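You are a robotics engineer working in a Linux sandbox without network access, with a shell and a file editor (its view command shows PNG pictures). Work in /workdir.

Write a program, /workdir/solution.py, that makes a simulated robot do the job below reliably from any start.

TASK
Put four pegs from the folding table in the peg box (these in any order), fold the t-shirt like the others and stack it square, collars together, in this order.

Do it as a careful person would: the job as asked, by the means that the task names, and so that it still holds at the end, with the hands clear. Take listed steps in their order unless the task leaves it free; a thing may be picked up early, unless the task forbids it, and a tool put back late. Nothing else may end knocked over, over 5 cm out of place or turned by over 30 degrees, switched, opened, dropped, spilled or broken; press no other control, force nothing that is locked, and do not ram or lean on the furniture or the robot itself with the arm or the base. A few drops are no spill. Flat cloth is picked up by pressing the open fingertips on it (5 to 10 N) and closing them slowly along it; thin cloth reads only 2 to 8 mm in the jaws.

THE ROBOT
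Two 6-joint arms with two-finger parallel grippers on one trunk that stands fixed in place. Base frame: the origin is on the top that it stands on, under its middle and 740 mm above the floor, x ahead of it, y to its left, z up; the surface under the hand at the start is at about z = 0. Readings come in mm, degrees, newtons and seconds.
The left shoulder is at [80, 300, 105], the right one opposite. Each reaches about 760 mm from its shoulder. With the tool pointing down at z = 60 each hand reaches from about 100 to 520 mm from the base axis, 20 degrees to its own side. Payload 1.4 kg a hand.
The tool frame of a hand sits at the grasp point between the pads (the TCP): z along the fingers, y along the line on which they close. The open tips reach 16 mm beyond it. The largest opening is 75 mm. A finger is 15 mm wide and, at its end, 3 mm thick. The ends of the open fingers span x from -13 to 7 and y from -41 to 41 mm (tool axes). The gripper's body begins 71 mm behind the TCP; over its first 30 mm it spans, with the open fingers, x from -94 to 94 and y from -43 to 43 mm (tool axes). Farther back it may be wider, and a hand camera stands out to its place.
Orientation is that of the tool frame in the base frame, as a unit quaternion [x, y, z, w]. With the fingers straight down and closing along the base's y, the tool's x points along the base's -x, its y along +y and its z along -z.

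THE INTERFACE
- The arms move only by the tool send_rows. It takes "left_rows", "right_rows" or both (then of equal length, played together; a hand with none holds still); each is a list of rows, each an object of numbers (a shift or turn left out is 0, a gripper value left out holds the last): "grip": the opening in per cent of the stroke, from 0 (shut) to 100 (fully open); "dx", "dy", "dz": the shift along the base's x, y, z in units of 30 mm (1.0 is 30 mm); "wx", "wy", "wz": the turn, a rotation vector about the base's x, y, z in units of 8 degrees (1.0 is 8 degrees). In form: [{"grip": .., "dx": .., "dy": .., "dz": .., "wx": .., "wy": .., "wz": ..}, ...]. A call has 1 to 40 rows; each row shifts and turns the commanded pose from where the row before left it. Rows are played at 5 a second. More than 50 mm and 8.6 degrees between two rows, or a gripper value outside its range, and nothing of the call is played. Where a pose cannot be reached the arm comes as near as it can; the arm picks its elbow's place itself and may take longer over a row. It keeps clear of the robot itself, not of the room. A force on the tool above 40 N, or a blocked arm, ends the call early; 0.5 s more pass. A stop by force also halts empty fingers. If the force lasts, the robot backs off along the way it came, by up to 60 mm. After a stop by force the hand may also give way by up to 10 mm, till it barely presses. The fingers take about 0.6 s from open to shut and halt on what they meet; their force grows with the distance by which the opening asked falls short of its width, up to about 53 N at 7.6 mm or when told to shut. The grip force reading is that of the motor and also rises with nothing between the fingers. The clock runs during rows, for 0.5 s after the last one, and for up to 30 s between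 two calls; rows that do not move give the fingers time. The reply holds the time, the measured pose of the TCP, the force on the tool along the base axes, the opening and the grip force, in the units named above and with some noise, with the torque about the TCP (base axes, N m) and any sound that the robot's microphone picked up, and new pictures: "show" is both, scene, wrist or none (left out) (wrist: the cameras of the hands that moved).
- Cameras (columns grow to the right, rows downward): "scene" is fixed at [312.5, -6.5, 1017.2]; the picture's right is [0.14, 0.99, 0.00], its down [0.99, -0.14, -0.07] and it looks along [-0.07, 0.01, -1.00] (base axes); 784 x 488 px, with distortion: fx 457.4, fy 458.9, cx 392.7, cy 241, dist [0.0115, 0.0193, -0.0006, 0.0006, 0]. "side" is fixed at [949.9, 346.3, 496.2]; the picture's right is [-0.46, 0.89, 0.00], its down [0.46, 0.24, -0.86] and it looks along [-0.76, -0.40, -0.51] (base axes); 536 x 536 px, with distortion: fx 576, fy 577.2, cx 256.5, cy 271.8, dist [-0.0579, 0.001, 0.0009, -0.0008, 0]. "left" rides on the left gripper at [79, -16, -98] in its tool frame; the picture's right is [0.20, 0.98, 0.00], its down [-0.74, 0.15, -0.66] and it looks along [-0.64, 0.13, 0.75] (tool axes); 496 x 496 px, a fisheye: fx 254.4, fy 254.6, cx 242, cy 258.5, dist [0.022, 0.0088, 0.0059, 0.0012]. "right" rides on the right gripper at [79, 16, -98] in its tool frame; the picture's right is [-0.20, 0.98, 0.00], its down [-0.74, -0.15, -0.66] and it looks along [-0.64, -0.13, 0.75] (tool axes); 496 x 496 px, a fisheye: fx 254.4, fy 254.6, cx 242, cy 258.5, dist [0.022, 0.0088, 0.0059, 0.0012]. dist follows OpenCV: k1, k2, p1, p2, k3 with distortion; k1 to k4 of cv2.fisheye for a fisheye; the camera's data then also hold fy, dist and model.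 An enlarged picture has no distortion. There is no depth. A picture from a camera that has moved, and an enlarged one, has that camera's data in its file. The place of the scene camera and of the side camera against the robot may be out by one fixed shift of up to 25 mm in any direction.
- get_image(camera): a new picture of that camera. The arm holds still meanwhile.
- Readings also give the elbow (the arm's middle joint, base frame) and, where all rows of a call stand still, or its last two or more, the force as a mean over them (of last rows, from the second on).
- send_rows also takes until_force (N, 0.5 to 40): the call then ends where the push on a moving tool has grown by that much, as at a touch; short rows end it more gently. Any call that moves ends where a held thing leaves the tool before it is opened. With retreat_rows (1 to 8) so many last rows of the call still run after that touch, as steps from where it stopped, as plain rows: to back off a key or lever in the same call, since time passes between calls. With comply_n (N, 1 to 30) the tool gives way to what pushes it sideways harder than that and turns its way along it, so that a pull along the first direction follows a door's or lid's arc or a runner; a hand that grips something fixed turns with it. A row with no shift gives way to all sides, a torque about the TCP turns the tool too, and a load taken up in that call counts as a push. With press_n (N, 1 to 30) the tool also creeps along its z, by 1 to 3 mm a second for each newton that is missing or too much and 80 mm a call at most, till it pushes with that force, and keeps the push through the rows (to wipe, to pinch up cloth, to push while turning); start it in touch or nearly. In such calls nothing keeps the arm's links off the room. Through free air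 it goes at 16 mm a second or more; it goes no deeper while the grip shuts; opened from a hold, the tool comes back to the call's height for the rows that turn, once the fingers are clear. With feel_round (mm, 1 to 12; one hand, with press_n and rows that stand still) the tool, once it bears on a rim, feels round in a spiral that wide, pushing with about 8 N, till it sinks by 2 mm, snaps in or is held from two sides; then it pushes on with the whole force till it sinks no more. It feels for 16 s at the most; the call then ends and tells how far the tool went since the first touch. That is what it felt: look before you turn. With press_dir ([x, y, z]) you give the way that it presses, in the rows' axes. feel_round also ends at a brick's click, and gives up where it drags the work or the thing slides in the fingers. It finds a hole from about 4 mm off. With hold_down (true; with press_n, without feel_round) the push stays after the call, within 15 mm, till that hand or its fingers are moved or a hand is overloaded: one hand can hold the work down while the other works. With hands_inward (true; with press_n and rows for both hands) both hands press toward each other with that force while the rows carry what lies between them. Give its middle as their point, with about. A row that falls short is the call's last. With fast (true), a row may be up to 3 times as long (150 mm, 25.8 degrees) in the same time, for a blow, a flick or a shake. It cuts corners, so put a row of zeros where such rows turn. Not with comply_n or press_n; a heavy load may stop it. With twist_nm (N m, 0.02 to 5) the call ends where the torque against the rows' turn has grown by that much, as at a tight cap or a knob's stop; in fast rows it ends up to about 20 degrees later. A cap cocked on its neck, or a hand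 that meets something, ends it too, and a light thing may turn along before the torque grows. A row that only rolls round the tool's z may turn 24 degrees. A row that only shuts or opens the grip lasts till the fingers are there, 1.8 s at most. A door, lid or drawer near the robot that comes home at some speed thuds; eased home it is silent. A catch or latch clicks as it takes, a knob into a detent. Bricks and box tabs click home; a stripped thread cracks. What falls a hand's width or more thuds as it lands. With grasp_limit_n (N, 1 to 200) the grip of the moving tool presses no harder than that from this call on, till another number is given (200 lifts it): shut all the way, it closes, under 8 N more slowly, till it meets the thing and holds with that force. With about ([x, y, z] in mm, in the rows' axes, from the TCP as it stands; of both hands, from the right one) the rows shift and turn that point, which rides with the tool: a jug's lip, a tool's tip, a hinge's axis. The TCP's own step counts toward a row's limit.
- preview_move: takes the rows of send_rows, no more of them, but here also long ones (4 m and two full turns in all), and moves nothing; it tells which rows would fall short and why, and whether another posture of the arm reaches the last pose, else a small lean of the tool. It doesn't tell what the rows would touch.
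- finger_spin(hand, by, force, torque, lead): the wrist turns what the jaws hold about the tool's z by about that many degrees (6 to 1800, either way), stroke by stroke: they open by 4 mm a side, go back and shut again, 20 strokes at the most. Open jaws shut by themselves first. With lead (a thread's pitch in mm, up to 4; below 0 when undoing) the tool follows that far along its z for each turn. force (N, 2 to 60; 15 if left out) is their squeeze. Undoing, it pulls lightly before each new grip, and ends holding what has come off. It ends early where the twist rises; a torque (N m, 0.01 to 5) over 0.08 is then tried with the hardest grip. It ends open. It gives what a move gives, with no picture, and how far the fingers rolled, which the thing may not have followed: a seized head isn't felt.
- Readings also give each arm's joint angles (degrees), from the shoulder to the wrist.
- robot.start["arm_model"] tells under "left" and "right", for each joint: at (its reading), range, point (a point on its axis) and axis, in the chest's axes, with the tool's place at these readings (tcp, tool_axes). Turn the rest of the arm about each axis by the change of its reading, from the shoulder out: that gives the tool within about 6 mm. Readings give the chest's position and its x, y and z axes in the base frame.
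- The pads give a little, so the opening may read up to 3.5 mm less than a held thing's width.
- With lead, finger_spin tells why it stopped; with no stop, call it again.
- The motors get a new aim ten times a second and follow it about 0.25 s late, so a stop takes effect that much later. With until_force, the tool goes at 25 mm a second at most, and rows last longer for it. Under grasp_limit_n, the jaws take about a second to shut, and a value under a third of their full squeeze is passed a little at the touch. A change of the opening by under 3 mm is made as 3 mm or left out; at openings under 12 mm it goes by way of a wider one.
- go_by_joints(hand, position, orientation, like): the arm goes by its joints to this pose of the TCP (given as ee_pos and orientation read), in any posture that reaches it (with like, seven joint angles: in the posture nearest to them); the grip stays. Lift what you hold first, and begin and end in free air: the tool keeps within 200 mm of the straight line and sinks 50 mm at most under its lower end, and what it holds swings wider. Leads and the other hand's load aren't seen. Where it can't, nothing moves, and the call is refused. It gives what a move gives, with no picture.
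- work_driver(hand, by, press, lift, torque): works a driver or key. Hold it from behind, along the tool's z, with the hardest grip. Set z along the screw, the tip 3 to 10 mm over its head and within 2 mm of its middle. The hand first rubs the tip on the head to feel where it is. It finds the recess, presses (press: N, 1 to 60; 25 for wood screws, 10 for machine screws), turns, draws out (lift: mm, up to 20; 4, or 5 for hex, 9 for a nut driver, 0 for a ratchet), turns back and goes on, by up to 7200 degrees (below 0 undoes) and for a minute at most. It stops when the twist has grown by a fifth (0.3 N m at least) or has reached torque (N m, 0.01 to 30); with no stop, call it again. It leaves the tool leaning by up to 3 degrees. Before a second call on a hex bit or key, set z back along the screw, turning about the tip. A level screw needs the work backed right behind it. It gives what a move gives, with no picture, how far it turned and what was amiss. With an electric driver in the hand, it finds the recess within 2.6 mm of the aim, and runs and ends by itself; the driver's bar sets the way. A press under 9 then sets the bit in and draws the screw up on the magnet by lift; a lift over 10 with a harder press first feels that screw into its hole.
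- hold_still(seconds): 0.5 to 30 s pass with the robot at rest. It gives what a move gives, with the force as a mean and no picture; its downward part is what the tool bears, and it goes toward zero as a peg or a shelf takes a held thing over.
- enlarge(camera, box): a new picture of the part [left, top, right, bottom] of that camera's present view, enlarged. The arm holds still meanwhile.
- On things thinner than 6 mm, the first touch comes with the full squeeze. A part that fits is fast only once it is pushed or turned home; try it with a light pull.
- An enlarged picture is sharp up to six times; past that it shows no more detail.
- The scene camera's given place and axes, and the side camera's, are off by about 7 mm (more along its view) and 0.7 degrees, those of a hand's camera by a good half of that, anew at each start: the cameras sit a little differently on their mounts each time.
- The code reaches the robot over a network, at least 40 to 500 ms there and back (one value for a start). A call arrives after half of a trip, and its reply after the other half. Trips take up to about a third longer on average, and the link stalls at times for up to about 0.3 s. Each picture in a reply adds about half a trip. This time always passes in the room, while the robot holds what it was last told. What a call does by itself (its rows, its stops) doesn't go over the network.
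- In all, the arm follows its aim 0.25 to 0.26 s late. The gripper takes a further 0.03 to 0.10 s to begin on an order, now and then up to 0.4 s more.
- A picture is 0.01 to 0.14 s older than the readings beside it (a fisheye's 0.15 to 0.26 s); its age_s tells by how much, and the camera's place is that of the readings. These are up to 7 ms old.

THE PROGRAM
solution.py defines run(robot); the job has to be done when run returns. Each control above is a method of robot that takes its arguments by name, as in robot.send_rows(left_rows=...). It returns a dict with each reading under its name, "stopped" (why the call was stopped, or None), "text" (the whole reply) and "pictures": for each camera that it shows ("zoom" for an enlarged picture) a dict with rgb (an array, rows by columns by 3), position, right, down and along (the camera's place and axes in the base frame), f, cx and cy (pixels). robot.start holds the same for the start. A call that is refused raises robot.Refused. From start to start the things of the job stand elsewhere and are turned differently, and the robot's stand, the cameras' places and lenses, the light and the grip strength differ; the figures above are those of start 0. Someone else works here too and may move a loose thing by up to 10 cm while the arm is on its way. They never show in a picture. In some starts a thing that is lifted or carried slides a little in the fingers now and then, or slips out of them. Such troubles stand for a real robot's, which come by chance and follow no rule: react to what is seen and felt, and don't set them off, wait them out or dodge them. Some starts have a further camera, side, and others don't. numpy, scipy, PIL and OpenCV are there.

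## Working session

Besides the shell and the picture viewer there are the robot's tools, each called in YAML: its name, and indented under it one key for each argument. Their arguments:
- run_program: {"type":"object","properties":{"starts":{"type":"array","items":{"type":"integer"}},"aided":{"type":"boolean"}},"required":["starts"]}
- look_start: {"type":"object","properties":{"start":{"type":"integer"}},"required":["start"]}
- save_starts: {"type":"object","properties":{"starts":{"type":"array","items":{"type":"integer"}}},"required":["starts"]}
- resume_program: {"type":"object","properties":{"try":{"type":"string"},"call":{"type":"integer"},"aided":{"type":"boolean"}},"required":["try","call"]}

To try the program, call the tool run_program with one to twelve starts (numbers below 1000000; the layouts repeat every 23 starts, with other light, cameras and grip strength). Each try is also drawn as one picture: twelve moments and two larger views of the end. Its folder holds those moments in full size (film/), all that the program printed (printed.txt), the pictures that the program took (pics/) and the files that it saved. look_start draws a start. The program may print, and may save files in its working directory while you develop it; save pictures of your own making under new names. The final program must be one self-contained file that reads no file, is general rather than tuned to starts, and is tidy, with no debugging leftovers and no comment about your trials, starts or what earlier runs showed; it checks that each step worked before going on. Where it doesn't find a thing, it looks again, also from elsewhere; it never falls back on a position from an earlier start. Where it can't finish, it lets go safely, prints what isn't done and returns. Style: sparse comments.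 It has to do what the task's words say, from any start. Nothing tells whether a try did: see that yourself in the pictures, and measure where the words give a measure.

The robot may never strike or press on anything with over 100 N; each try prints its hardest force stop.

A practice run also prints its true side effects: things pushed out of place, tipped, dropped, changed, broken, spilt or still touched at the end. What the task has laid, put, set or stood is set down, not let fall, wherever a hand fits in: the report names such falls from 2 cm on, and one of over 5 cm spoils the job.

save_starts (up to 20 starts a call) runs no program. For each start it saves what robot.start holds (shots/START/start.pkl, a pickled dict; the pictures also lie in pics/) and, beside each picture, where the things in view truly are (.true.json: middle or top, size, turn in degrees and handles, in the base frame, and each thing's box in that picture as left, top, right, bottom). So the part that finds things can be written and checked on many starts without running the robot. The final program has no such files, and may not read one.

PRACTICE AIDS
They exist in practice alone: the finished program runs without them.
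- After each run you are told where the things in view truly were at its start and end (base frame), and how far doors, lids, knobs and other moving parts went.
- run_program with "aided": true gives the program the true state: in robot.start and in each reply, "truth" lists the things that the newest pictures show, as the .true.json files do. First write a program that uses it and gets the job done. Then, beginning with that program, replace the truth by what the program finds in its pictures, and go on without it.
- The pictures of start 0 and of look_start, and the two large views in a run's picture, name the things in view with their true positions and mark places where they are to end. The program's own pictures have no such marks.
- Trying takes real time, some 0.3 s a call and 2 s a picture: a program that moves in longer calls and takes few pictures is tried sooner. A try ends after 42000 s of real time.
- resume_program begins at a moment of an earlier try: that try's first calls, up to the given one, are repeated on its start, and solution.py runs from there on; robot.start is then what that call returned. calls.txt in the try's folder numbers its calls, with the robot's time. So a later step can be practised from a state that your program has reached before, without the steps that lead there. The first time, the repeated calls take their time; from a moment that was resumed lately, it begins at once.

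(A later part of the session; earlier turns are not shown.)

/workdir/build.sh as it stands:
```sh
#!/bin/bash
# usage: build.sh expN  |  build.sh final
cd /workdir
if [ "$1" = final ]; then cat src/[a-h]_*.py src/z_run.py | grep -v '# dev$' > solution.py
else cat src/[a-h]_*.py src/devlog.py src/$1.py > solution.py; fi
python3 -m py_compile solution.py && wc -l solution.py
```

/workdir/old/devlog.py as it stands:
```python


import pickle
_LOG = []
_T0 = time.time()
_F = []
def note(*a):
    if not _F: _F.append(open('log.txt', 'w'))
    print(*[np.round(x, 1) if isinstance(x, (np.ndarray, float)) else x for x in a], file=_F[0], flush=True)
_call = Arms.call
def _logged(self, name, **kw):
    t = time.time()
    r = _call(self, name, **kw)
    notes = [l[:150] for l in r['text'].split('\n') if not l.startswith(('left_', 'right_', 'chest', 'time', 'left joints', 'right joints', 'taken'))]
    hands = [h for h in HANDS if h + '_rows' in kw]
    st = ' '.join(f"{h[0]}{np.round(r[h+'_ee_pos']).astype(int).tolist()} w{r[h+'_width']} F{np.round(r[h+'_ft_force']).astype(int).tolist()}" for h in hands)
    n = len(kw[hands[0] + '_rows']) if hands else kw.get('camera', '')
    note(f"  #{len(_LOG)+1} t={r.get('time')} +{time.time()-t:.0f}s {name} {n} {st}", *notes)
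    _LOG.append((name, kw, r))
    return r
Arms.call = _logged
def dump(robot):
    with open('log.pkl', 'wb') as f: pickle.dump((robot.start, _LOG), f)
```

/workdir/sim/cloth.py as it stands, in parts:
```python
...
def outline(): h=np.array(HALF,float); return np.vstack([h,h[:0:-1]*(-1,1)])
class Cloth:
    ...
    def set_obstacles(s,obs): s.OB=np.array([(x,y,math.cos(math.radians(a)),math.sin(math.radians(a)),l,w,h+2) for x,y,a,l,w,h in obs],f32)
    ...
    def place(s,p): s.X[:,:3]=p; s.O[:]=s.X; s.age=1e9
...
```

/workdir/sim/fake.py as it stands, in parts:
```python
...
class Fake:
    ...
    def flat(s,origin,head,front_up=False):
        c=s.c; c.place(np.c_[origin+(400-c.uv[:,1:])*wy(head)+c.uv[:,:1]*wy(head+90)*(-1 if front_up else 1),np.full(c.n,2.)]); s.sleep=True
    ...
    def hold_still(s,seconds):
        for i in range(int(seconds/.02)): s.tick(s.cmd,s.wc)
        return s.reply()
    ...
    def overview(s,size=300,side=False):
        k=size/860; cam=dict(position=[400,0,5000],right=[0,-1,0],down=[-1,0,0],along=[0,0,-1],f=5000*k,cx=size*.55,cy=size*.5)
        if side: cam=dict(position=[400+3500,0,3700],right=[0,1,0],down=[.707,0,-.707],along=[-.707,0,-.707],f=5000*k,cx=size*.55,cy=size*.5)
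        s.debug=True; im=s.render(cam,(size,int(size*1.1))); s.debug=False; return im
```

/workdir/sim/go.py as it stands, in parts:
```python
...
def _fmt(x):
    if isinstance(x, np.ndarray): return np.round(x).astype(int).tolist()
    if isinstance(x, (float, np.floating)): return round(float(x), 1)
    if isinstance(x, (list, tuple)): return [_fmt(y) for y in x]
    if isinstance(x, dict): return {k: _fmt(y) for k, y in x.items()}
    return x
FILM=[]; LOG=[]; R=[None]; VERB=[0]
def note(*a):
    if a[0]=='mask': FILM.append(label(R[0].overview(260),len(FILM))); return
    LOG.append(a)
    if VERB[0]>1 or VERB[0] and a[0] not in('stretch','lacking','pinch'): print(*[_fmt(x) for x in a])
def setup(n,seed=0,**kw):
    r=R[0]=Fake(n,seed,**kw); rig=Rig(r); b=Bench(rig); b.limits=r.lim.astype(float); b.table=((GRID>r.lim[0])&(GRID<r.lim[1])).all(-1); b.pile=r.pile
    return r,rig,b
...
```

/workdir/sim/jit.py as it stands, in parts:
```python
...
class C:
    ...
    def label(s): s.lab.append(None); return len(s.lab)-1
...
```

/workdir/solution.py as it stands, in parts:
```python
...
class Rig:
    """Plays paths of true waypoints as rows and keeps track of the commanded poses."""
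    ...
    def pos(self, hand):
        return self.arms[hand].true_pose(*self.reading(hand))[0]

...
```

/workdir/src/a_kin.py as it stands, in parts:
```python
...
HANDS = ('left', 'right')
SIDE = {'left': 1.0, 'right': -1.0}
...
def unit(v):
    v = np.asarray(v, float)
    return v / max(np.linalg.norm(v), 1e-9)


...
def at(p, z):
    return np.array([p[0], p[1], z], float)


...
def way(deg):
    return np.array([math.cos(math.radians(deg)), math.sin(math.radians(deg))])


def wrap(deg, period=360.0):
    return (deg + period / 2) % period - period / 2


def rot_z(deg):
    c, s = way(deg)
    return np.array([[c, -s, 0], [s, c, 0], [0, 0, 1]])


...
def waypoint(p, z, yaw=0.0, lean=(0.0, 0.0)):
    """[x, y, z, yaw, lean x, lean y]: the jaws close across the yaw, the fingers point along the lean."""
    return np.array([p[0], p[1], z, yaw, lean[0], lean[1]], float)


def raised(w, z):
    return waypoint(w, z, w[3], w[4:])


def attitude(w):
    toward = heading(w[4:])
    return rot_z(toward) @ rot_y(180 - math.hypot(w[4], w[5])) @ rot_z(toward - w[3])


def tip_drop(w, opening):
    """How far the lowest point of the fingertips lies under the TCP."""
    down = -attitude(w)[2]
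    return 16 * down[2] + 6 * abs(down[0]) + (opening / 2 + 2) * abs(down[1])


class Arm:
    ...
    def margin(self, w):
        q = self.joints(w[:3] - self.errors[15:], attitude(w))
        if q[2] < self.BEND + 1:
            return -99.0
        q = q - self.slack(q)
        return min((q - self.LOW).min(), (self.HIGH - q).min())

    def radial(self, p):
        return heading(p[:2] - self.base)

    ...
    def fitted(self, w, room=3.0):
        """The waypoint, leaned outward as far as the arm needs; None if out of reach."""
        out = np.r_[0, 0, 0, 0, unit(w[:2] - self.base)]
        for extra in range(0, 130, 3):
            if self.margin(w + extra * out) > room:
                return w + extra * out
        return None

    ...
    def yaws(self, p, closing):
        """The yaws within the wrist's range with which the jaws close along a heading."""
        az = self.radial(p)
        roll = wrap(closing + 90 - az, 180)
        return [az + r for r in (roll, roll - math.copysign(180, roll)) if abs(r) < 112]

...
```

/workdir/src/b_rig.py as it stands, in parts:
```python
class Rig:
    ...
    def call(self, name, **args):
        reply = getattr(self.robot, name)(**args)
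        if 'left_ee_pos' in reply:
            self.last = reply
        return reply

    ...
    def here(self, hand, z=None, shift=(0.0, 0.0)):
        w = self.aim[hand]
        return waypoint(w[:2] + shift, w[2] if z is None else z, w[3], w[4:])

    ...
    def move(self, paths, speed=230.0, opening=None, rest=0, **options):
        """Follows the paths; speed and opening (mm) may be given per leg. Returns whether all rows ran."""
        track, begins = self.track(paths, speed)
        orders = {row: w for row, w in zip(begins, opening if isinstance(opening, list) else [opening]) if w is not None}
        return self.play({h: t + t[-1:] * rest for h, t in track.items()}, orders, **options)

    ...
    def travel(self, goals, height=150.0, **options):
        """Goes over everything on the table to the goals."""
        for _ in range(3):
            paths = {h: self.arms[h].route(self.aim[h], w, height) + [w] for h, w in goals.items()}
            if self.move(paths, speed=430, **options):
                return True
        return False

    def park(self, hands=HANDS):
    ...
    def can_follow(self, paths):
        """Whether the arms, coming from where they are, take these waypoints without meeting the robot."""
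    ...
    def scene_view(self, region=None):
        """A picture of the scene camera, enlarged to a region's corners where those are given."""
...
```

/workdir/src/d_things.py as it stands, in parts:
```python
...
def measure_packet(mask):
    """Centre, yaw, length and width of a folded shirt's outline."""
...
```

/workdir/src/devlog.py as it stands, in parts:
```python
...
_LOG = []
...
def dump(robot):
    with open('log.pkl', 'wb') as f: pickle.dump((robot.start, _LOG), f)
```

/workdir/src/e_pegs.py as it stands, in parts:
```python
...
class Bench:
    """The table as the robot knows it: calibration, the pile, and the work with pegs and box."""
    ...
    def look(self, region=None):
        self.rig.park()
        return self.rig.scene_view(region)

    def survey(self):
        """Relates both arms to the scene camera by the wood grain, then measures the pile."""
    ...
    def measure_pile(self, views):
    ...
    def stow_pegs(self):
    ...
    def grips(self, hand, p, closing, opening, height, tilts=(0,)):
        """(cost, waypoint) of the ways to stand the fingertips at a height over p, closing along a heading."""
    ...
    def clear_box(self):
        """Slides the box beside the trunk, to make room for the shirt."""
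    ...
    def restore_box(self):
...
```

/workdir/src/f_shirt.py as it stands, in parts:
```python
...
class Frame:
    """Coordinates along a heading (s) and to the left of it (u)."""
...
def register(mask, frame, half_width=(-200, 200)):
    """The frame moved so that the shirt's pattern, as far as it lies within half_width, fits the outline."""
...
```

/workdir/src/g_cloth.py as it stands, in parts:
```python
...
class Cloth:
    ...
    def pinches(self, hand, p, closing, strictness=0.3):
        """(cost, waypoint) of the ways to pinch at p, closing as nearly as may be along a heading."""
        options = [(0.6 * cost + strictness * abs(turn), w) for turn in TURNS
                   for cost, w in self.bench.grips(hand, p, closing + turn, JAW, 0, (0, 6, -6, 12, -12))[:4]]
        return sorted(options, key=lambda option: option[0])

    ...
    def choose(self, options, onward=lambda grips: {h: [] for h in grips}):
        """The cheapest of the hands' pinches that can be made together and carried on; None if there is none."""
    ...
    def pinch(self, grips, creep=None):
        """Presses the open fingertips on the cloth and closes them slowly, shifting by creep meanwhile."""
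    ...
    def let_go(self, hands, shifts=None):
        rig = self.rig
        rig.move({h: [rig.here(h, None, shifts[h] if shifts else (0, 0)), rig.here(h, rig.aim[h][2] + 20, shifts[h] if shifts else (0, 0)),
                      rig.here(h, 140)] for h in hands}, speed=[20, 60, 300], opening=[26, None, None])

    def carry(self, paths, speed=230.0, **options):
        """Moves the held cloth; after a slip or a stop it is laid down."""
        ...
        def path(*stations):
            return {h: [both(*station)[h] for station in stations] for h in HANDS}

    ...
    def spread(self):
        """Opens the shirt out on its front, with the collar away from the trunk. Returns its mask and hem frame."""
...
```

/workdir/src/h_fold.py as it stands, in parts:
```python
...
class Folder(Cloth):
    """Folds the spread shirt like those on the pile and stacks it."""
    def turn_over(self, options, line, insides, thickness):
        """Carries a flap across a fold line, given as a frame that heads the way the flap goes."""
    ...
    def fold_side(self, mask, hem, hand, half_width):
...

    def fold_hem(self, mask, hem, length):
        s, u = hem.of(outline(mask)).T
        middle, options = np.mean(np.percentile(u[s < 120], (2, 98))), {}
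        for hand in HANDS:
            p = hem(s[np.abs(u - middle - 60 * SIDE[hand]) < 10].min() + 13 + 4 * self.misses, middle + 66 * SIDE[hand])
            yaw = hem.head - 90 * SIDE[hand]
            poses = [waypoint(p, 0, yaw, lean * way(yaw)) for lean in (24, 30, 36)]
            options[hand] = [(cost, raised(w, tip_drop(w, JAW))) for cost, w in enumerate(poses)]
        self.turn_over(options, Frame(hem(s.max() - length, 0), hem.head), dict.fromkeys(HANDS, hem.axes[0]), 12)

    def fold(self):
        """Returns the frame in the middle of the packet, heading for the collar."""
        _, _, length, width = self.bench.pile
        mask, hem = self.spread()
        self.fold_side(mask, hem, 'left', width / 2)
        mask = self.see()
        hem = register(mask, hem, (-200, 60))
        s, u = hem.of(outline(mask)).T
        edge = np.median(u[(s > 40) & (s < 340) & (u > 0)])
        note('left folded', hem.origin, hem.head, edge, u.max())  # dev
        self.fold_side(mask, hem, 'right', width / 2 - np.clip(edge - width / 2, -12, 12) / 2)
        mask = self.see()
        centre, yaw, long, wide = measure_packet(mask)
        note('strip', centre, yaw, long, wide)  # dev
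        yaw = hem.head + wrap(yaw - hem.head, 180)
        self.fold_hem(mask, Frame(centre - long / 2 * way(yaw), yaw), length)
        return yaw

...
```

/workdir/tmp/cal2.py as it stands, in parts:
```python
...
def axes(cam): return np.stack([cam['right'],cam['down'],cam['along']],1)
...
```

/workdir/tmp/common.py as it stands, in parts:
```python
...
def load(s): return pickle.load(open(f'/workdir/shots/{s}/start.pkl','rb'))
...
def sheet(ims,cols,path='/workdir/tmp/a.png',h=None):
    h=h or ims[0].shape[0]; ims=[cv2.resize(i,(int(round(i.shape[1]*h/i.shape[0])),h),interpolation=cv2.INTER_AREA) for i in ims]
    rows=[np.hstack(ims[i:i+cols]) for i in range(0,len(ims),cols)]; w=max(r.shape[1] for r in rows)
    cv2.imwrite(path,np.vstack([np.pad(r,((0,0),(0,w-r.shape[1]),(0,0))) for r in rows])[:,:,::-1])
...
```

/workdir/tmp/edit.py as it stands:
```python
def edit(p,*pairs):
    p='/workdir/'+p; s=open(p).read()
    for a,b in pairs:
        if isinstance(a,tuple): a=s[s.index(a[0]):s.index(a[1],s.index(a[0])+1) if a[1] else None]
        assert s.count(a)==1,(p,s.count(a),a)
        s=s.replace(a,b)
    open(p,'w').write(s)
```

View /workdir/tmp/a.png

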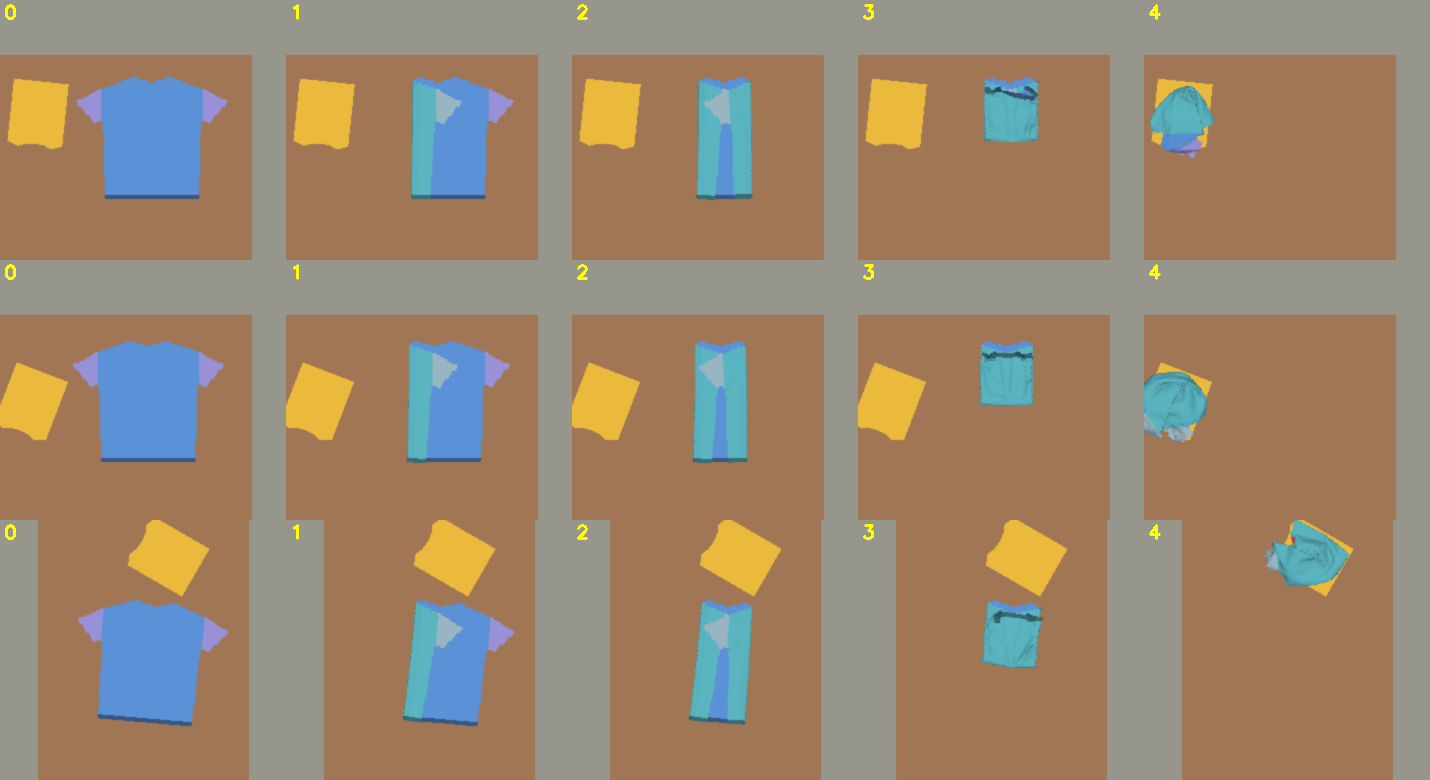

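```bash
cd /workdir && cp src/h_fold.py old/h_fold_hang.py && python3 - <<'E'
import sys; sys.path.insert(0,'tmp')
from edit import edit
edit('src/h_fold.py',(("    def fold_hem(","    def fold(self)"),'''    def fold_top(self, mask, strip, length):
        """Brings the collar half over the hem half, so that the collar shows on top."""
        s, u = strip.of(outline(mask)).T
        middle, options = np.mean(np.percentile(u[s > 0.6 * s.max()], (3, 97))), {}
        for hand in HANDS:
            offset, options[hand] = middle + 64 * SIDE[hand], []
            p = strip(s[np.abs(u - offset) < 8].max() - 17 - 4 * self.misses, offset)
            for turn, lean, tilt in itertools.product(range(0, 61, 10), range(18, 39, 5), (0, 5, 10)):
                yaw = strip.head - (90 - turn) * SIDE[hand]
                w = waypoint(p, 0, yaw, lean * way(yaw) + tilt * way(yaw + 90 * SIDE[hand]))
                w[2] = tip_drop(w, JAW)
                if self.rig.arms[hand].margin(w) > 4:
                    options[hand].append((0.5 * turn + 0.6 * abs(lean - 27) + 2.5 * tilt, w))
            options[hand].sort(key=lambda option: option[0])
        back = Frame(strip(s.max() - length + 3, 0), strip.head + 180)
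        self.turn_over(options, back, dict.fromkeys(HANDS, back.axes[0]), 12)

'''),
(("        self.fold_hem(mask",None),'''        self.fold_top(mask, Frame(centre - long / 2 * way(yaw), yaw), length)
        return yaw + 180
'''))
E
cd sim && cat > t5.py <<'E'
from go import *
VERB[0]=1
rows=[]
for name,kw in (('a',dict(c=10.)),('b',dict(c=15.,mus=.5)),('c',dict(c=7.,mus=.4))):
    FILM.clear(); r,rig,b=setup(0,1,heap=None,**kw); c=Folder(b); r.flat(c.frame.origin,c.frame.head)
    head=c.fold(); m=c.see(); print(_fmt(measure_packet(m)) if 0 else np.round(np.hstack(measure_packet(m))),r.c.p[:,2].max())
    centre,yaw,_,_=measure_packet(m); yaw=head+wrap(yaw-head,180); p=r.c.p.copy(); p[:,:2]=Frame(centre,yaw).of(p[:,:2]); np.save(f'packet_{name}.npy',p); rows+=FILM[-2:]
    print(r.events[-2:])
sheet(rows,6)
E
python3 t5.py | grep -v -e turned -e hem -e frame
```

```text
open 2.9 0.9 [175, -28] 0.2
left folded [175, -26] -0.0 82.4 88.2
strip [374, -29] -0.5 401.9 177.2
[247. -27. 179. 209. 183.] 30.465744
[(42.7, 'left', 'pinch', 16, array([74., 20.]), array([84., 35.])), (42.7, 'right', 'pinch', 19, array([-77.,  26.]), array([76., 35.]))]
open 2.9 0.9 [175, -28] 0.2
left folded [175, -27] 0.1 86.5 92.7
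strip [373, -26] -0.4 401.0 180.4
[238. -30. 180. 218. 206.] 28.412533
[(43.7, 'left', 'pinch', 16, array([72., 19.]), array([80., 35.])), (43.7, 'right', 'pinch', 18, array([-76.,  24.]), array([80., 35.]))]
open 2.9 0.9 [175, -28] 0.2
left folded [176, -26] 0.0 86.4 92.5
strip [375, -26] -0.4 399.9 180.3
[255. -26. 180. 200. 183.] 40.095036
[(43.7, 'left', 'pinch', 16, array([73., 20.]), array([80., 35.])), (43.7, 'right', 'pinch', 16, array([-74.,  22.]), array([80., 28.]))]
```

View /workdir/tmp/a.png

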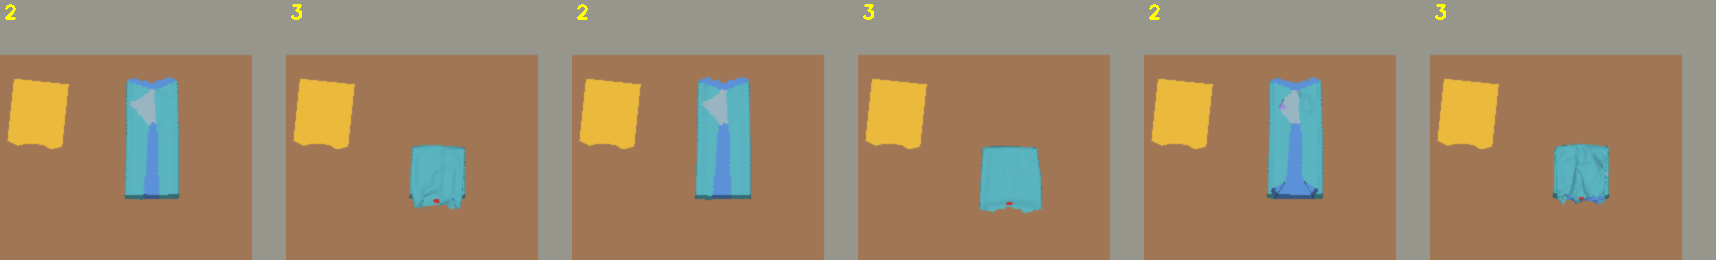

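```bash
cd /workdir/sim && cat > t6.py <<'E'
from go import *
rows=[]
for name,kw in (('a',dict(c=10.)),('b',dict(c=15.,mus=.5)),('c',dict(c=7.,mus=.4))):
  for hmax in eval(sys.argv[1]):
    r,rig,b=setup(0,1,heap=None,**kw); c=Folder.__new__(Folder); c.bench,c.rig,c.misses=b,rig,0
    p=np.load(f'packet_{name}.npy'); centre,psi,L,W=b.pile; n=psi-90; goal=Frame(centre,n); gap=40
    w=np.ptp(p[:,1]); p[:,:2]=Frame(goal(-W/2-gap-w/2,0),psi)(p[:,:2]); r.c.place(p); r.sleep=True
    if hmax==eval(sys.argv[1])[0]: rows.append(label(r.overview(520)[110:330,10:310],name))
    s0=-W/2-gap-13
    g=c.pinches('left',goal(s0,0),n,1)[0][1]; c.pinch({'left':g},{'left':-15*way(n)}); s0-=15
    path=[waypoint(goal(s,0),z+16,g[3]) for s,z in ((s0+5,25),(s0+35,hmax),(-W/2+45,hmax),(-W/2+95,56),(w/2-28,54))]
    c.carry({'left':path},100,rest=1); c.let_go(['left'],{'left':9*way(n)}); r.hold_still(.5)
    rows.append(label(r.overview(520)[110:330,10:310],hmax))
sheet(rows,len(eval(sys.argv[1]))+1)
E
python3 t6.py "(50,70,95,125)"
```

```text
(no output)
```

View /workdir/tmp/a.png

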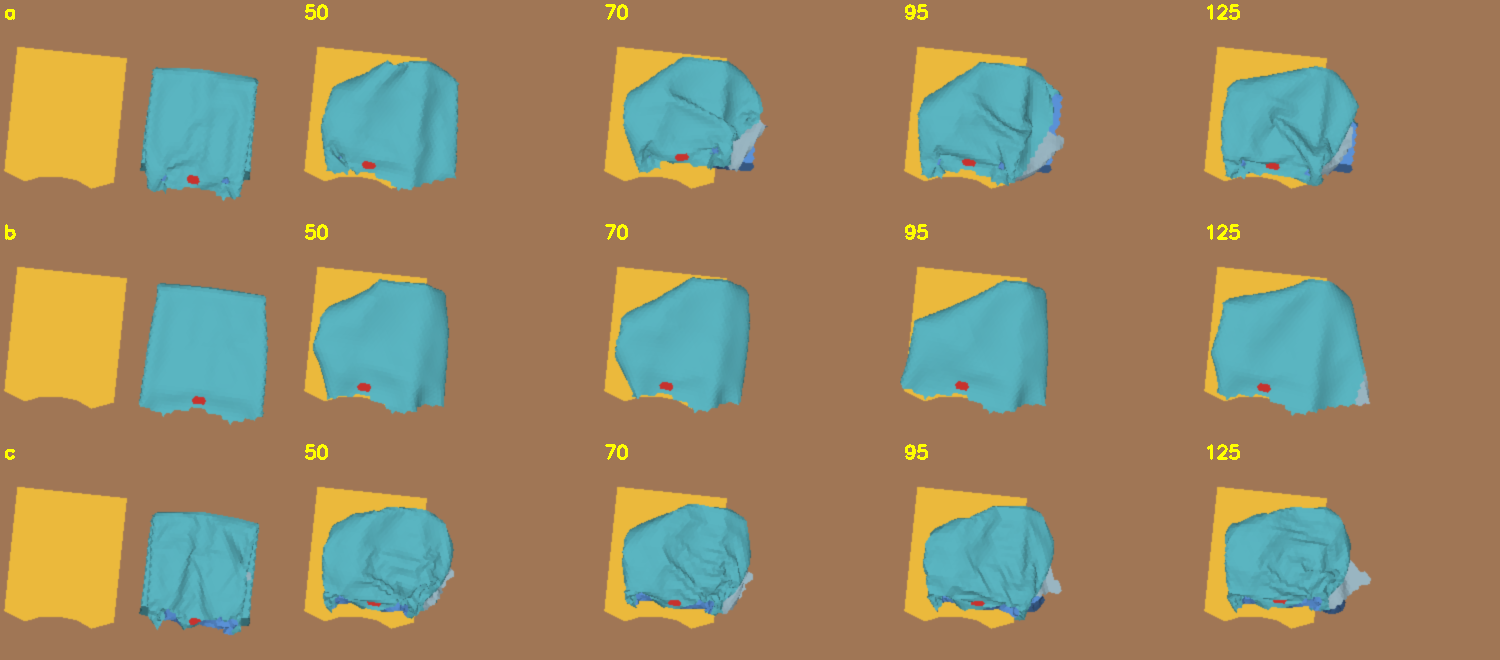

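```bash
cd /workdir && python3 - <<'E'
import sys; sys.path.insert(0,'tmp')
from edit import edit
edit('src/h_fold.py',(("    def fold_top(",None),'''    def end_pinches(self, mask, strip, end):
        """Pinches for both corners of the far (end 1) or near (end -1) end of a strip; the hands lean apart."""
        s, u = strip.of(outline(mask)).T * [[end], [1]]
        middle, options = np.mean(np.percentile(u[s > s.max() - 130], (3, 97))), {}
        for hand in HANDS:
            offset, options[hand] = middle + 64 * SIDE[hand], []
            p = strip(end * (s[np.abs(u - offset) < 8].max() - 16 - 4 * self.misses), offset)
            for turn, lean, tilt in itertools.product(range(0, 61, 10), range(18, 39, 5), (0, 5, 10)):
                yaw = strip.head - (90 - turn) * SIDE[hand]
                w = waypoint(p, 0, yaw, lean * way(yaw) + tilt * way(yaw + 90 * SIDE[hand]))
                w[2] = tip_drop(w, JAW)
                if self.rig.arms[hand].margin(w) > 4:
                    options[hand].append((0.5 * turn + 0.6 * abs(lean - 27) + 2.5 * tilt, w))
            options[hand].sort(key=lambda option: option[0])
        return options

    def fold_end(self, mask, strip, end, line):
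        across = Frame(strip(line, 0), strip.head + 90 * (1 + end))
        self.turn_over(self.end_pinches(mask, strip, end), across, dict.fromkeys(HANDS, across.axes[0]), 12)

    def fold_sides(self):
        _, _, length, width = self.bench.pile
        mask, hem = self.spread()
        self.fold_side(mask, hem, 'left', width / 2 + 4)
        mask = self.see()
        hem = register(mask, hem, (-200, 60))
        s, u = hem.of(outline(mask)).T
        edge = np.median(u[(s > 40) & (s < 340) & (u > 0)])
        note('left folded', hem.origin, hem.head, edge, u.max())  # dev
        self.fold_side(mask, hem, 'right', width / 2 + 4 - np.clip(edge - width / 2, -12, 12) / 2)
        mask = self.see()
        centre, yaw, long, wide = measure_packet(mask)
        note('strip', centre, yaw, long, wide)  # dev
        yaw = hem.head + wrap(yaw - hem.head, 180)
        return mask, Frame(centre - long / 2 * way(yaw), yaw), long
'''))
E
cd sim && cat > t7.py <<'E'
from go import *
import copy
def shot(r,t): return label(r.overview(560)[130:480,110:480],t)
def both(c,grips,old,new,s,z):
    return {h:waypoint(new(s,old.of(w[:2])[1]),z,w[3]+new.head-old.head,rot_z(new.head-old.head)[:2,:2]@w[4:]) for h,w in grips.items()}
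def run(c,grips,stations,speed=150):
    P=[both(c,grips,*s) for s in stations]; c.carry({h:[p[h] for p in P] for h in grips},speed,rest=1)
def setpile(r,b,centre,psi):
    r.pile=b.pile=(np.array(centre,float),psi,219.,181.); m=r.lim.mean(0); d=(r.lim[1]-r.lim[0])/2; r.c.set_obstacles([(*m,0,*d,0),(*centre,psi,110,91,42)])
rows=[]
for name,kw in (('a',dict(c=10.,mus=.4)),('b',dict(c=15.,mus=.5))):
  r,rig,b=setup(0,1,heap=None,**kw); c=Folder(b); r.flat(c.frame.origin,c.frame.head); mask,strip,long=c.fold_sides(); keep=r.c.p.copy()
  for var in sys.argv[1].split(','):
    setpile(r,b,(452,347),174); r.c.place(keep); r.sleep=True; c.see()
    c.fold_end(mask,strip,-1 if var=='B' else 1,{'B':long-222,'S':long-212,'D':long-219}[var]); m=c.see(); rows.append(shot(r,name+var))
    centre,yaw,L,W=measure_packet(m); pk=Frame(centre,strip.head); L=np.ptp(pk.of(outline(m))[:,0])
    end=1 if var=='D' else -1; opts=c.end_pinches(m,pk,end)
    if var=='S':
        for h in opts: opts[h]=[(k,w+np.r_[8*pk.axes[0],0,0,0,0]) for k,w in opts[h]]
    g=c.choose(opts); setpile(r,b,(500,60) if var=='D' else (380,200),180); G=Frame(b.pile[0],0)
    c.pinch(g,{h:-15*end*pk.axes[0] for h in g}); s0=end*(L/2-30); print(var,r.events[-2:])
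    if var=='D': run(c,g,[(pk,pk,s0+10,50),(pk,G,-130,80),(pk,G,-40,76),(pk,G,80,70)],120)
    else:
        run(c,g,[(pk,pk,s0+30,80),(pk,pk,s0+120,200),(pk,pk,s0+150,310),(pk,G,-125 if var=='B' else 125,310)],200)
        run(c,g,[(pk,G,-125 if var=='B' else 125,280),(pk,G,82 if var=='B' else -82,70)],130)
    c.let_go(g,{h:9*G.axes[0]*(-1 if var=='S' else 1) for h in g}); r.hold_still(.5); rows.append(shot(r,''))
sheet(rows,6,h=260)
E
python3 t7.py B,S,D
```

```text
B [(59.9, 'left', 'pinch', 47, array([ 93., 222.]), array([80., 76.])), (59.9, 'right', 'pinch', 50, array([-88., 224.]), array([92., 69.]))]
S [(99.7, 'left', 'pinch', 61, array([101., 163.]), array([100., 395.])), (99.7, 'right', 'pinch', 32, array([-84., 118.]), array([100., 395.]))]
D [(139.2, 'left', 'pinch', 46, array([ 94., 222.]), array([80., 69.])), (139.2, 'right', 'pinch', 50, array([-89., 223.]), array([96., 76.]))]
B [(60.9, 'left', 'pinch', 51, array([ 90., 221.]), array([88., 83.])), (60.9, 'right', 'pinch', 42, array([-92., 218.]), array([92., 69.]))]
S [(100.9, 'left', 'pinch', 29, array([ 80., 118.]), array([108., 395.])), (100.9, 'right', 'pinch', 24, array([-82.,  58.]), array([ 76., 395.]))]
D [(140.4, 'left', 'pinch', 42, array([ 94., 225.]), array([84., 69.])), (140.4, 'right', 'pinch', 53, array([-86., 227.]), array([96., 83.]))]
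```

View /workdir/tmp/a.png

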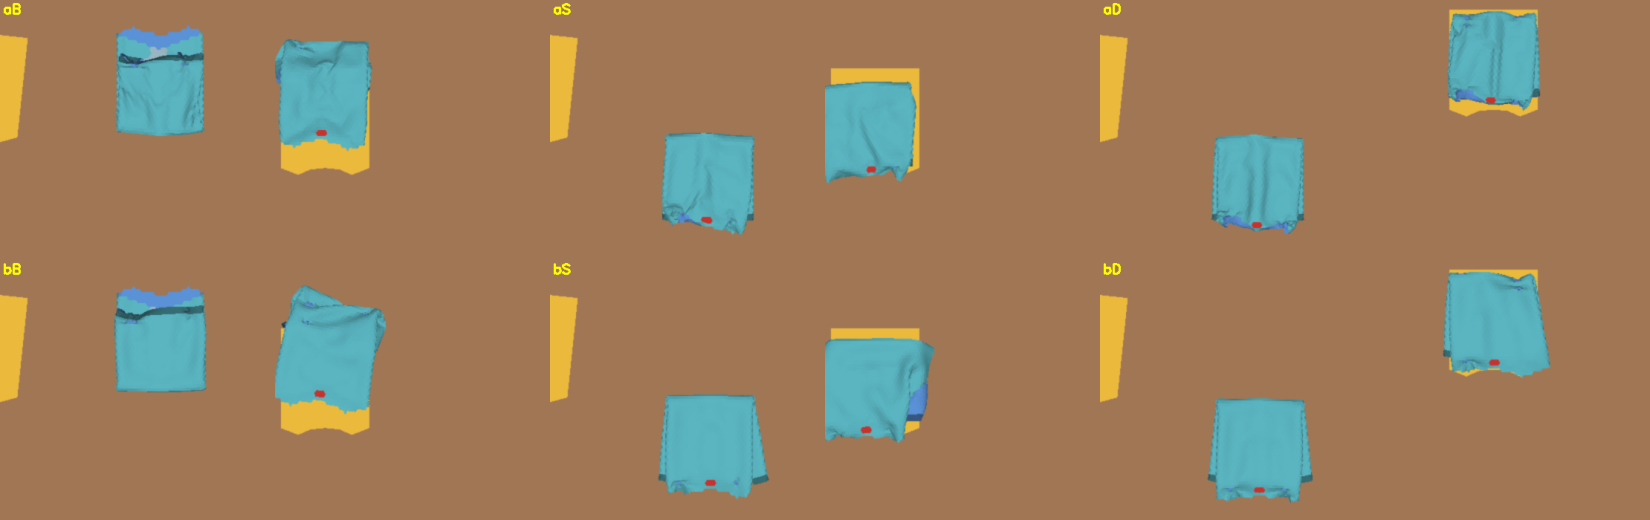

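```bash
cd /workdir && cat > src/exp6.py <<'E'

def truths(rig,tag):
    r=rig.call('get_image',camera='scene'); T={t['name']:t for t in r.get('truth') or []}
    if not any('yellow' in n for n in T):
        for h in HANDS:
            r=rig.call('get_image',camera=h); T.update({t['name']:t for t in r.get('truth') or []})
    note('TRUTH',tag,[(n[7:10],t['centre'],t['yaw']) for n,t in T.items() if 'folded' in n])
def poke(rig,hand,p,z,toward,opening=0,lean0=15):
    arm=rig.arms[hand]; az=arm.radial(p); best=None
    body=np.array(list(itertools.product((-94,94),(-43,43),(-71,-101))))
    for extra in range(0,70,3):
        for yaw in ([az+r for r in (0,-45,45,-90,90)] if not opening else sorted(arm.yaws(p,toward+90),key=lambda y:abs(y-az))):
            w=waypoint(p,0,yaw,lean0*way(toward)+extra*way(az)); R=attitude(w); w[:3]=at(p,z)-14*R[:,2]
            if arm.margin(w)>4 and w[2]+(body@R[2]).min()>12: return w
def run(robot):
    try:
        rig=Rig(robot); B=Bench(rig); B.survey(); B.stow_pegs(); B.clear_box(); rig.park()
        c,psi,L,W=B.pile; P=Frame(c,psi); short=c[0]>620; hand='right' if short else 'left'
        k=int(abs(robot.start['pictures']['scene']['position'][0])*10)%3; out=[]
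        grid=list(itertools.product(((190,-20),(150,-20),(350,-20),(560,-20),(450,150),(500,250),(300,200),(550,-100),(500,-200),(520,50)),(0,-20,20,-45,-70,-90),(20,70,280),(20,30)))
        for p,head,z,lean in grid[k::3]:
            F=Frame(p,head); g={h:rig.arms[h].fitted(waypoint(F(0,64*SIDE[h]),z,head-90*SIDE[h],lean*way(head-90*SIDE[h]))) for h in HANDS}
            if any(w is None for w in g.values()): out.append((p,head,z,lean,None,'far')); continue
            rig.can_follow({h:[w] for h,w in g.items()}); out.append((p,head,z,lean,g,_LOG[-1][2]['text'] if _LOG[-1][0]=='preview_move' else 'refused'))
        note('previews',len(out)); _LOG.append(('previews',out,{}))
        truths(rig,'before')
        p=c-(unit(c-rig.arms[hand].base)*45 if short else 0); w=poke(rig,hand,p,42,0,0,0); d=-45*unit(c-rig.arms[hand].base) if short else -40*way(psi)
        rig.travel({hand:raised(w,110)},opening=0); rig.move({hand:[raised(w,w[2]+15),raised(w,w[2]-12)]},speed=[120,40],rest=1)
        rig.move({hand:rig.here(hand,None,d)},speed=60,rest=1); rig.move({hand:rig.here(hand,130)}); truths(rig,('press',d))
        rig.park(); B.measure_pile([rig.scene_view()]); c,psi,L,W=B.pile; P=Frame(c,psi); truths(rig,'again')
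        if short:
            g=lambda gap,back,turn=0: {h:poke(rig,h,Frame(P(0,back),psi+turn)(SIDE[h]*(L/2+5+gap),55),11,psi+turn+90+90*SIDE[h]) for h in HANDS}
            note('squeeze',g(25,0)); rig.travel({h:raised(w,100) for h,w in g(25,0).items()},opening=0)
            rig.move(g(25,0),speed=60,rest=1); rig.move(g(-14,0),speed=40,rest=1); note('lag',{h:rig.pos(h)-rig.aim[h][:3] for h in HANDS})
            rig.move({h:[g(-14,40)[h],g(-14,90,15)[h]] for h in HANDS},speed=70,rest=1); note('lag',{h:rig.pos(h)-rig.aim[h][:3] for h in HANDS}); truths(rig,('pulled',P(0,90),psi+15))
            rig.move({h:[g(-14,40)[h],g(-14,5)[h]] for h in HANDS},speed=70,rest=1); rig.move(g(25,5),speed=80)
            rig.move({h:rig.here(h,130) for h in HANDS}); truths(rig,('back',P(0,5),psi))
        else:
            for face,half,dist_,turn in ((psi+90+180,W/2,35,0),(psi+180,L/2,60,10)):
                F=Frame(c,face+180); a=poke(rig,hand,F(-half-28,0),11,F.head,60); b=poke(rig,hand,F(-half-6,0),11,F.head,60)
                E=Frame(F(dist_,dist_*math.radians(turn)/2),F.head+turn); e=poke(rig,hand,E(-half-6,0),11,E.head,60); note('push',a,b,e)
                if a is None or b is None or e is None: continue
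                rig.travel({hand:raised(a,100)},opening=60); rig.move({hand:a},speed=70,rest=1); rig.move({hand:[b,e]},speed=60,rest=1); note('lag',rig.pos(hand)-e[:3])
                rig.move({hand:[rig.here(hand,None,-20*E.axes[0]),rig.here(hand,130,-20*E.axes[0])]}); c,psi=E.origin,psi+turn; truths(rig,('pushed',c,psi))
        B.restore_box(); B.look()
    except Exception as e:
        import traceback; note(traceback.format_exc()); print(repr(e)[:100])
    finally: dump(robot)
E
./build.sh exp6 && cat tmp/dry2.py | head -40 && cd tmp && python3 dry2.py 4 2>&1 | tail -5; grep -v '^  #' log.txt | tail -12 | cut -c1-220
```

```text
1479 solution.py
import sys,os; sys.path.insert(0,'/workdir/tmp')
from common import *
from scipy.spatial.transform import Rotation as Rot
import copy
class Fake:
    class Refused(Exception): pass
    def __init__(s,n):
        s.start=load(n); s.st={k:v for k,v in s.start.items() if k!='pictures'}; s.t=0
    def rep(s,**k): return dict(s.st,stopped=None,text='',pictures=k)
    def send_rows(s,**kw):
        for h in('left','right'):
            for r in kw.get(h+'_rows',[]):
                s.st[h+'_ee_pos']=np.array(s.st[h+'_ee_pos'])+30*np.array([r.get(k,0) for k in('dx','dy','dz')])
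                s.st[h+'_orientation']=(Rot.from_rotvec(8*np.array([r.get(k,0) for k in('wx','wy','wz')]),degrees=True)*Rot.from_quat(s.st[h+'_orientation'])).as_quat()
                if 'grip' in r: s.st[h+'_width']=max(r['grip']*.75,10)
        return s.rep()
    def preview_move(s,**kw): return dict(text='ok')
    def get_image(s,camera):
        p=dict(s.start['pictures'][camera])
        if camera!='scene':
            R0=Rot.from_quat(s.start[camera+'_orientation']).as_matrix(); R=Rot.from_quat(s.st[camera+'_orientation']).as_matrix()@R0.T
            p['position']=np.array(s.st[camera+'_ee_pos'])+R@(np.array(p['position'])-s.start[camera+'_ee_pos'])
            for k in('right','down','along'): p[k]=R@np.array(p[k])
            # render from scene picture
            v,u=np.indices((496,496)); a=(u-p['cx'])/p['f']; b=(v-p['cy'])/p['f']; r=np.hypot(a,b)+1e-9; t=r/(1+p['dist'][0]*r*r)
            d=np.stack([a/r*np.sin(t),b/r*np.sin(t),np.cos(t)],-1)@np.stack([p['right'],p['down'],p['along']])
            P=p['position']-d*p['position'][2]/np.minimum(d[...,2:],-1e-3)
            uv=project(s.start['pictures']['scene'],P).astype(np.float32)
            p['rgb']=cv2.remap(s.start['pictures']['scene']['rgb'],uv,None,cv2.INTER_LINEAR)
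        return s.rep(**{camera:p})
    def enlarge(s,camera,box): return s.rep(zoom=s.start['pictures'][camera])
os.makedirs('/workdir/tmp/dry',exist_ok=True); os.chdir('/workdir/tmp/dry')
ns={}; exec(compile(open('/workdir/solution.py').read(),'solution.py','exec'),ns); ns['dump']=lambda r:None
ns['run'](Fake(int(sys.argv[1])))
Failed('the peg box could not be moved out of the way')
pinch {'left': True}
    shirt [[472, -94, 21], [470, -72, 1], [395, -84, 1], [547, -20, 7]] [439.0, -21.0, 1.0] 0.2
    shirt [[472, -94, 21], [470, -72, 1], [395, -84, 1], [547, -20, 7]] [439.0, -21.0, 1.0] 0.2
    shirt [[472, -94, 21], [470, -72, 1], [395, -84, 1], [547, -20, 7]] [439.0, -21.0, 1.0] 0.2
hang 469.0 D 653.0
    shirt [[472, -94, 21], [470, -72, 1], [395, -84, 1], [547, -20, 7]] [439.0, -21.0, 1.0] 0.2
    shirt [[472, -94, 21], [470, -72, 1], [395, -84, 1], [547, -20, 7]] [439.0, -21.0, 1.0] 0.2
pinch {'left': True}
    shirt [[472, -94, 21], [470, -72, 1], [395, -84, 1], [547, -20, 7]] [439.0, -21.0, 1.0] 0.2
hang 499.0 D 520.0
    shirt [[472, -94, 21], [470, -72, 1], [395, -84, 1], [547, -20, 7]] [439.0, -21.0, 1.0] 0.2
    shirt [[472, -94, 21], [470, -72, 1], [395, -84, 1], [547, -20, 7]] [439.0, -21.0, 1.0] 0.2
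```

```bash
cd /workdir && python3 - <<'E'
import sys; sys.path.insert(0,'tmp')
from edit import edit
edit('src/exp6.py',("B.survey(); B.stow_pegs(); B.clear_box(); rig.park()","""B.survey()
        try: B.stow_pegs(); B.clear_box()
        except Failed as e: note('FAILED',e); print(e)
        rig.park()"""))
E
./build.sh exp6 && cd tmp && for s in 4 5; do python3 dry2.py $s 2>&1 | tail -3; grep -v '^  #' dry/log.txt | grep -v -e ^drag -e ^box -e ^plan -e ^hover -e ^touch -e ^place -e ^pegs -e grain | tail -12 | cut -c1-200; done
```

```text
1482 solution.py
the peg box could not be moved out of the way
Failed('the peg box is not back in its place')
lag {'left': [0.0, -0.0, 0.0], 'right': [-0.0, -0.0, 0.0]}
lag {'left': [0.0, -0.0, 0.0], 'right': [-0.0, -0.0, 0.0]}
TRUTH ['pulled', [607.3, -87.3], 85.62] []
TRUTH ['back', [687.5, -115.5], 70.62] []
Traceback (most recent call last):
  File "solution.py", line 1479, in run
    B.restore_box(); B.look()
    ~~~~~~~~~~~~~^^
  File "solution.py", line 993, in restore_box
    raise Failed('the peg box is not back in its place')
Failed: the peg box is not back in its place

the peg box could not be moved out of the way
TypeError('cannot unpack non-iterable NoneType object')
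pile [529.9, 351.9] None
pile [250.0, -450.0] None
pile [101.4, -367.7] None
pile [421.5, -310.3] None
pile [680.0, -100.0] None
FAILED the peg box could not be moved out of the way
Traceback (most recent call last):
  File "solution.py", line 1452, in run
    c,psi,L,W=B.pile; P=Frame(c,psi); short=c[0]>620; hand='right' if short else 'left'
    ^^^^^^^^^
TypeError: cannot unpack non-iterable NoneType object
```

```bash
cd /workdir/tmp && for s in 6; do python3 dry2.py $s 2>&1 | tail -3; grep -e ^push -e TRUTH -e ^previews dry/log.txt | cut -c1-250; done
```

```text
the peg box could not be moved out of the way
TypeError('cannot unpack non-iterable NoneType object')
```

```bash
cd /workdir/tmp && sed 's/B.survey()$/B.survey(); B.pile=B.pile or (np.array([400.,380]),175.,219.,181.); B.measure_pile=lambda v:0/' ../solution.py > /tmp/sol.py && sed 's#/workdir/solution.py#/tmp/sol.py#' dry2.py > /tmp/dry3.py && python3 /tmp/dry3.py 6 | tail -3; grep -e ^push -e TRUTH -e ^previews dry/log.txt | cut -c1-250
```

```text
the peg box could not be moved out of the way
Failed('the peg box is not back in its place')
previews 120
TRUTH before []
TRUTH ['press', [39.8, -3.5]] []
TRUTH again []
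push [410.6, 501.7, 24.5, 85.0, -1.3, -14.9] [408.7, 479.7, 24.5, 85.0, -1.3, -14.9] [405.7, 444.9, 24.5, 85.0, -1.3, -14.9]
TRUTH ['pushed', [396.9, 345.1], 175.0] []
push [532.5, 332.5, 24.9, -5.0, 6.0, 2.8] [512.0, 334.5, 25.0, -5.0, 0.0, 2.5] [454.0, 355.3, 24.8, 5.0, -9.0, -0.5]
TRUTH ['pushed', [336.7, 345.1], 185.0] []
```

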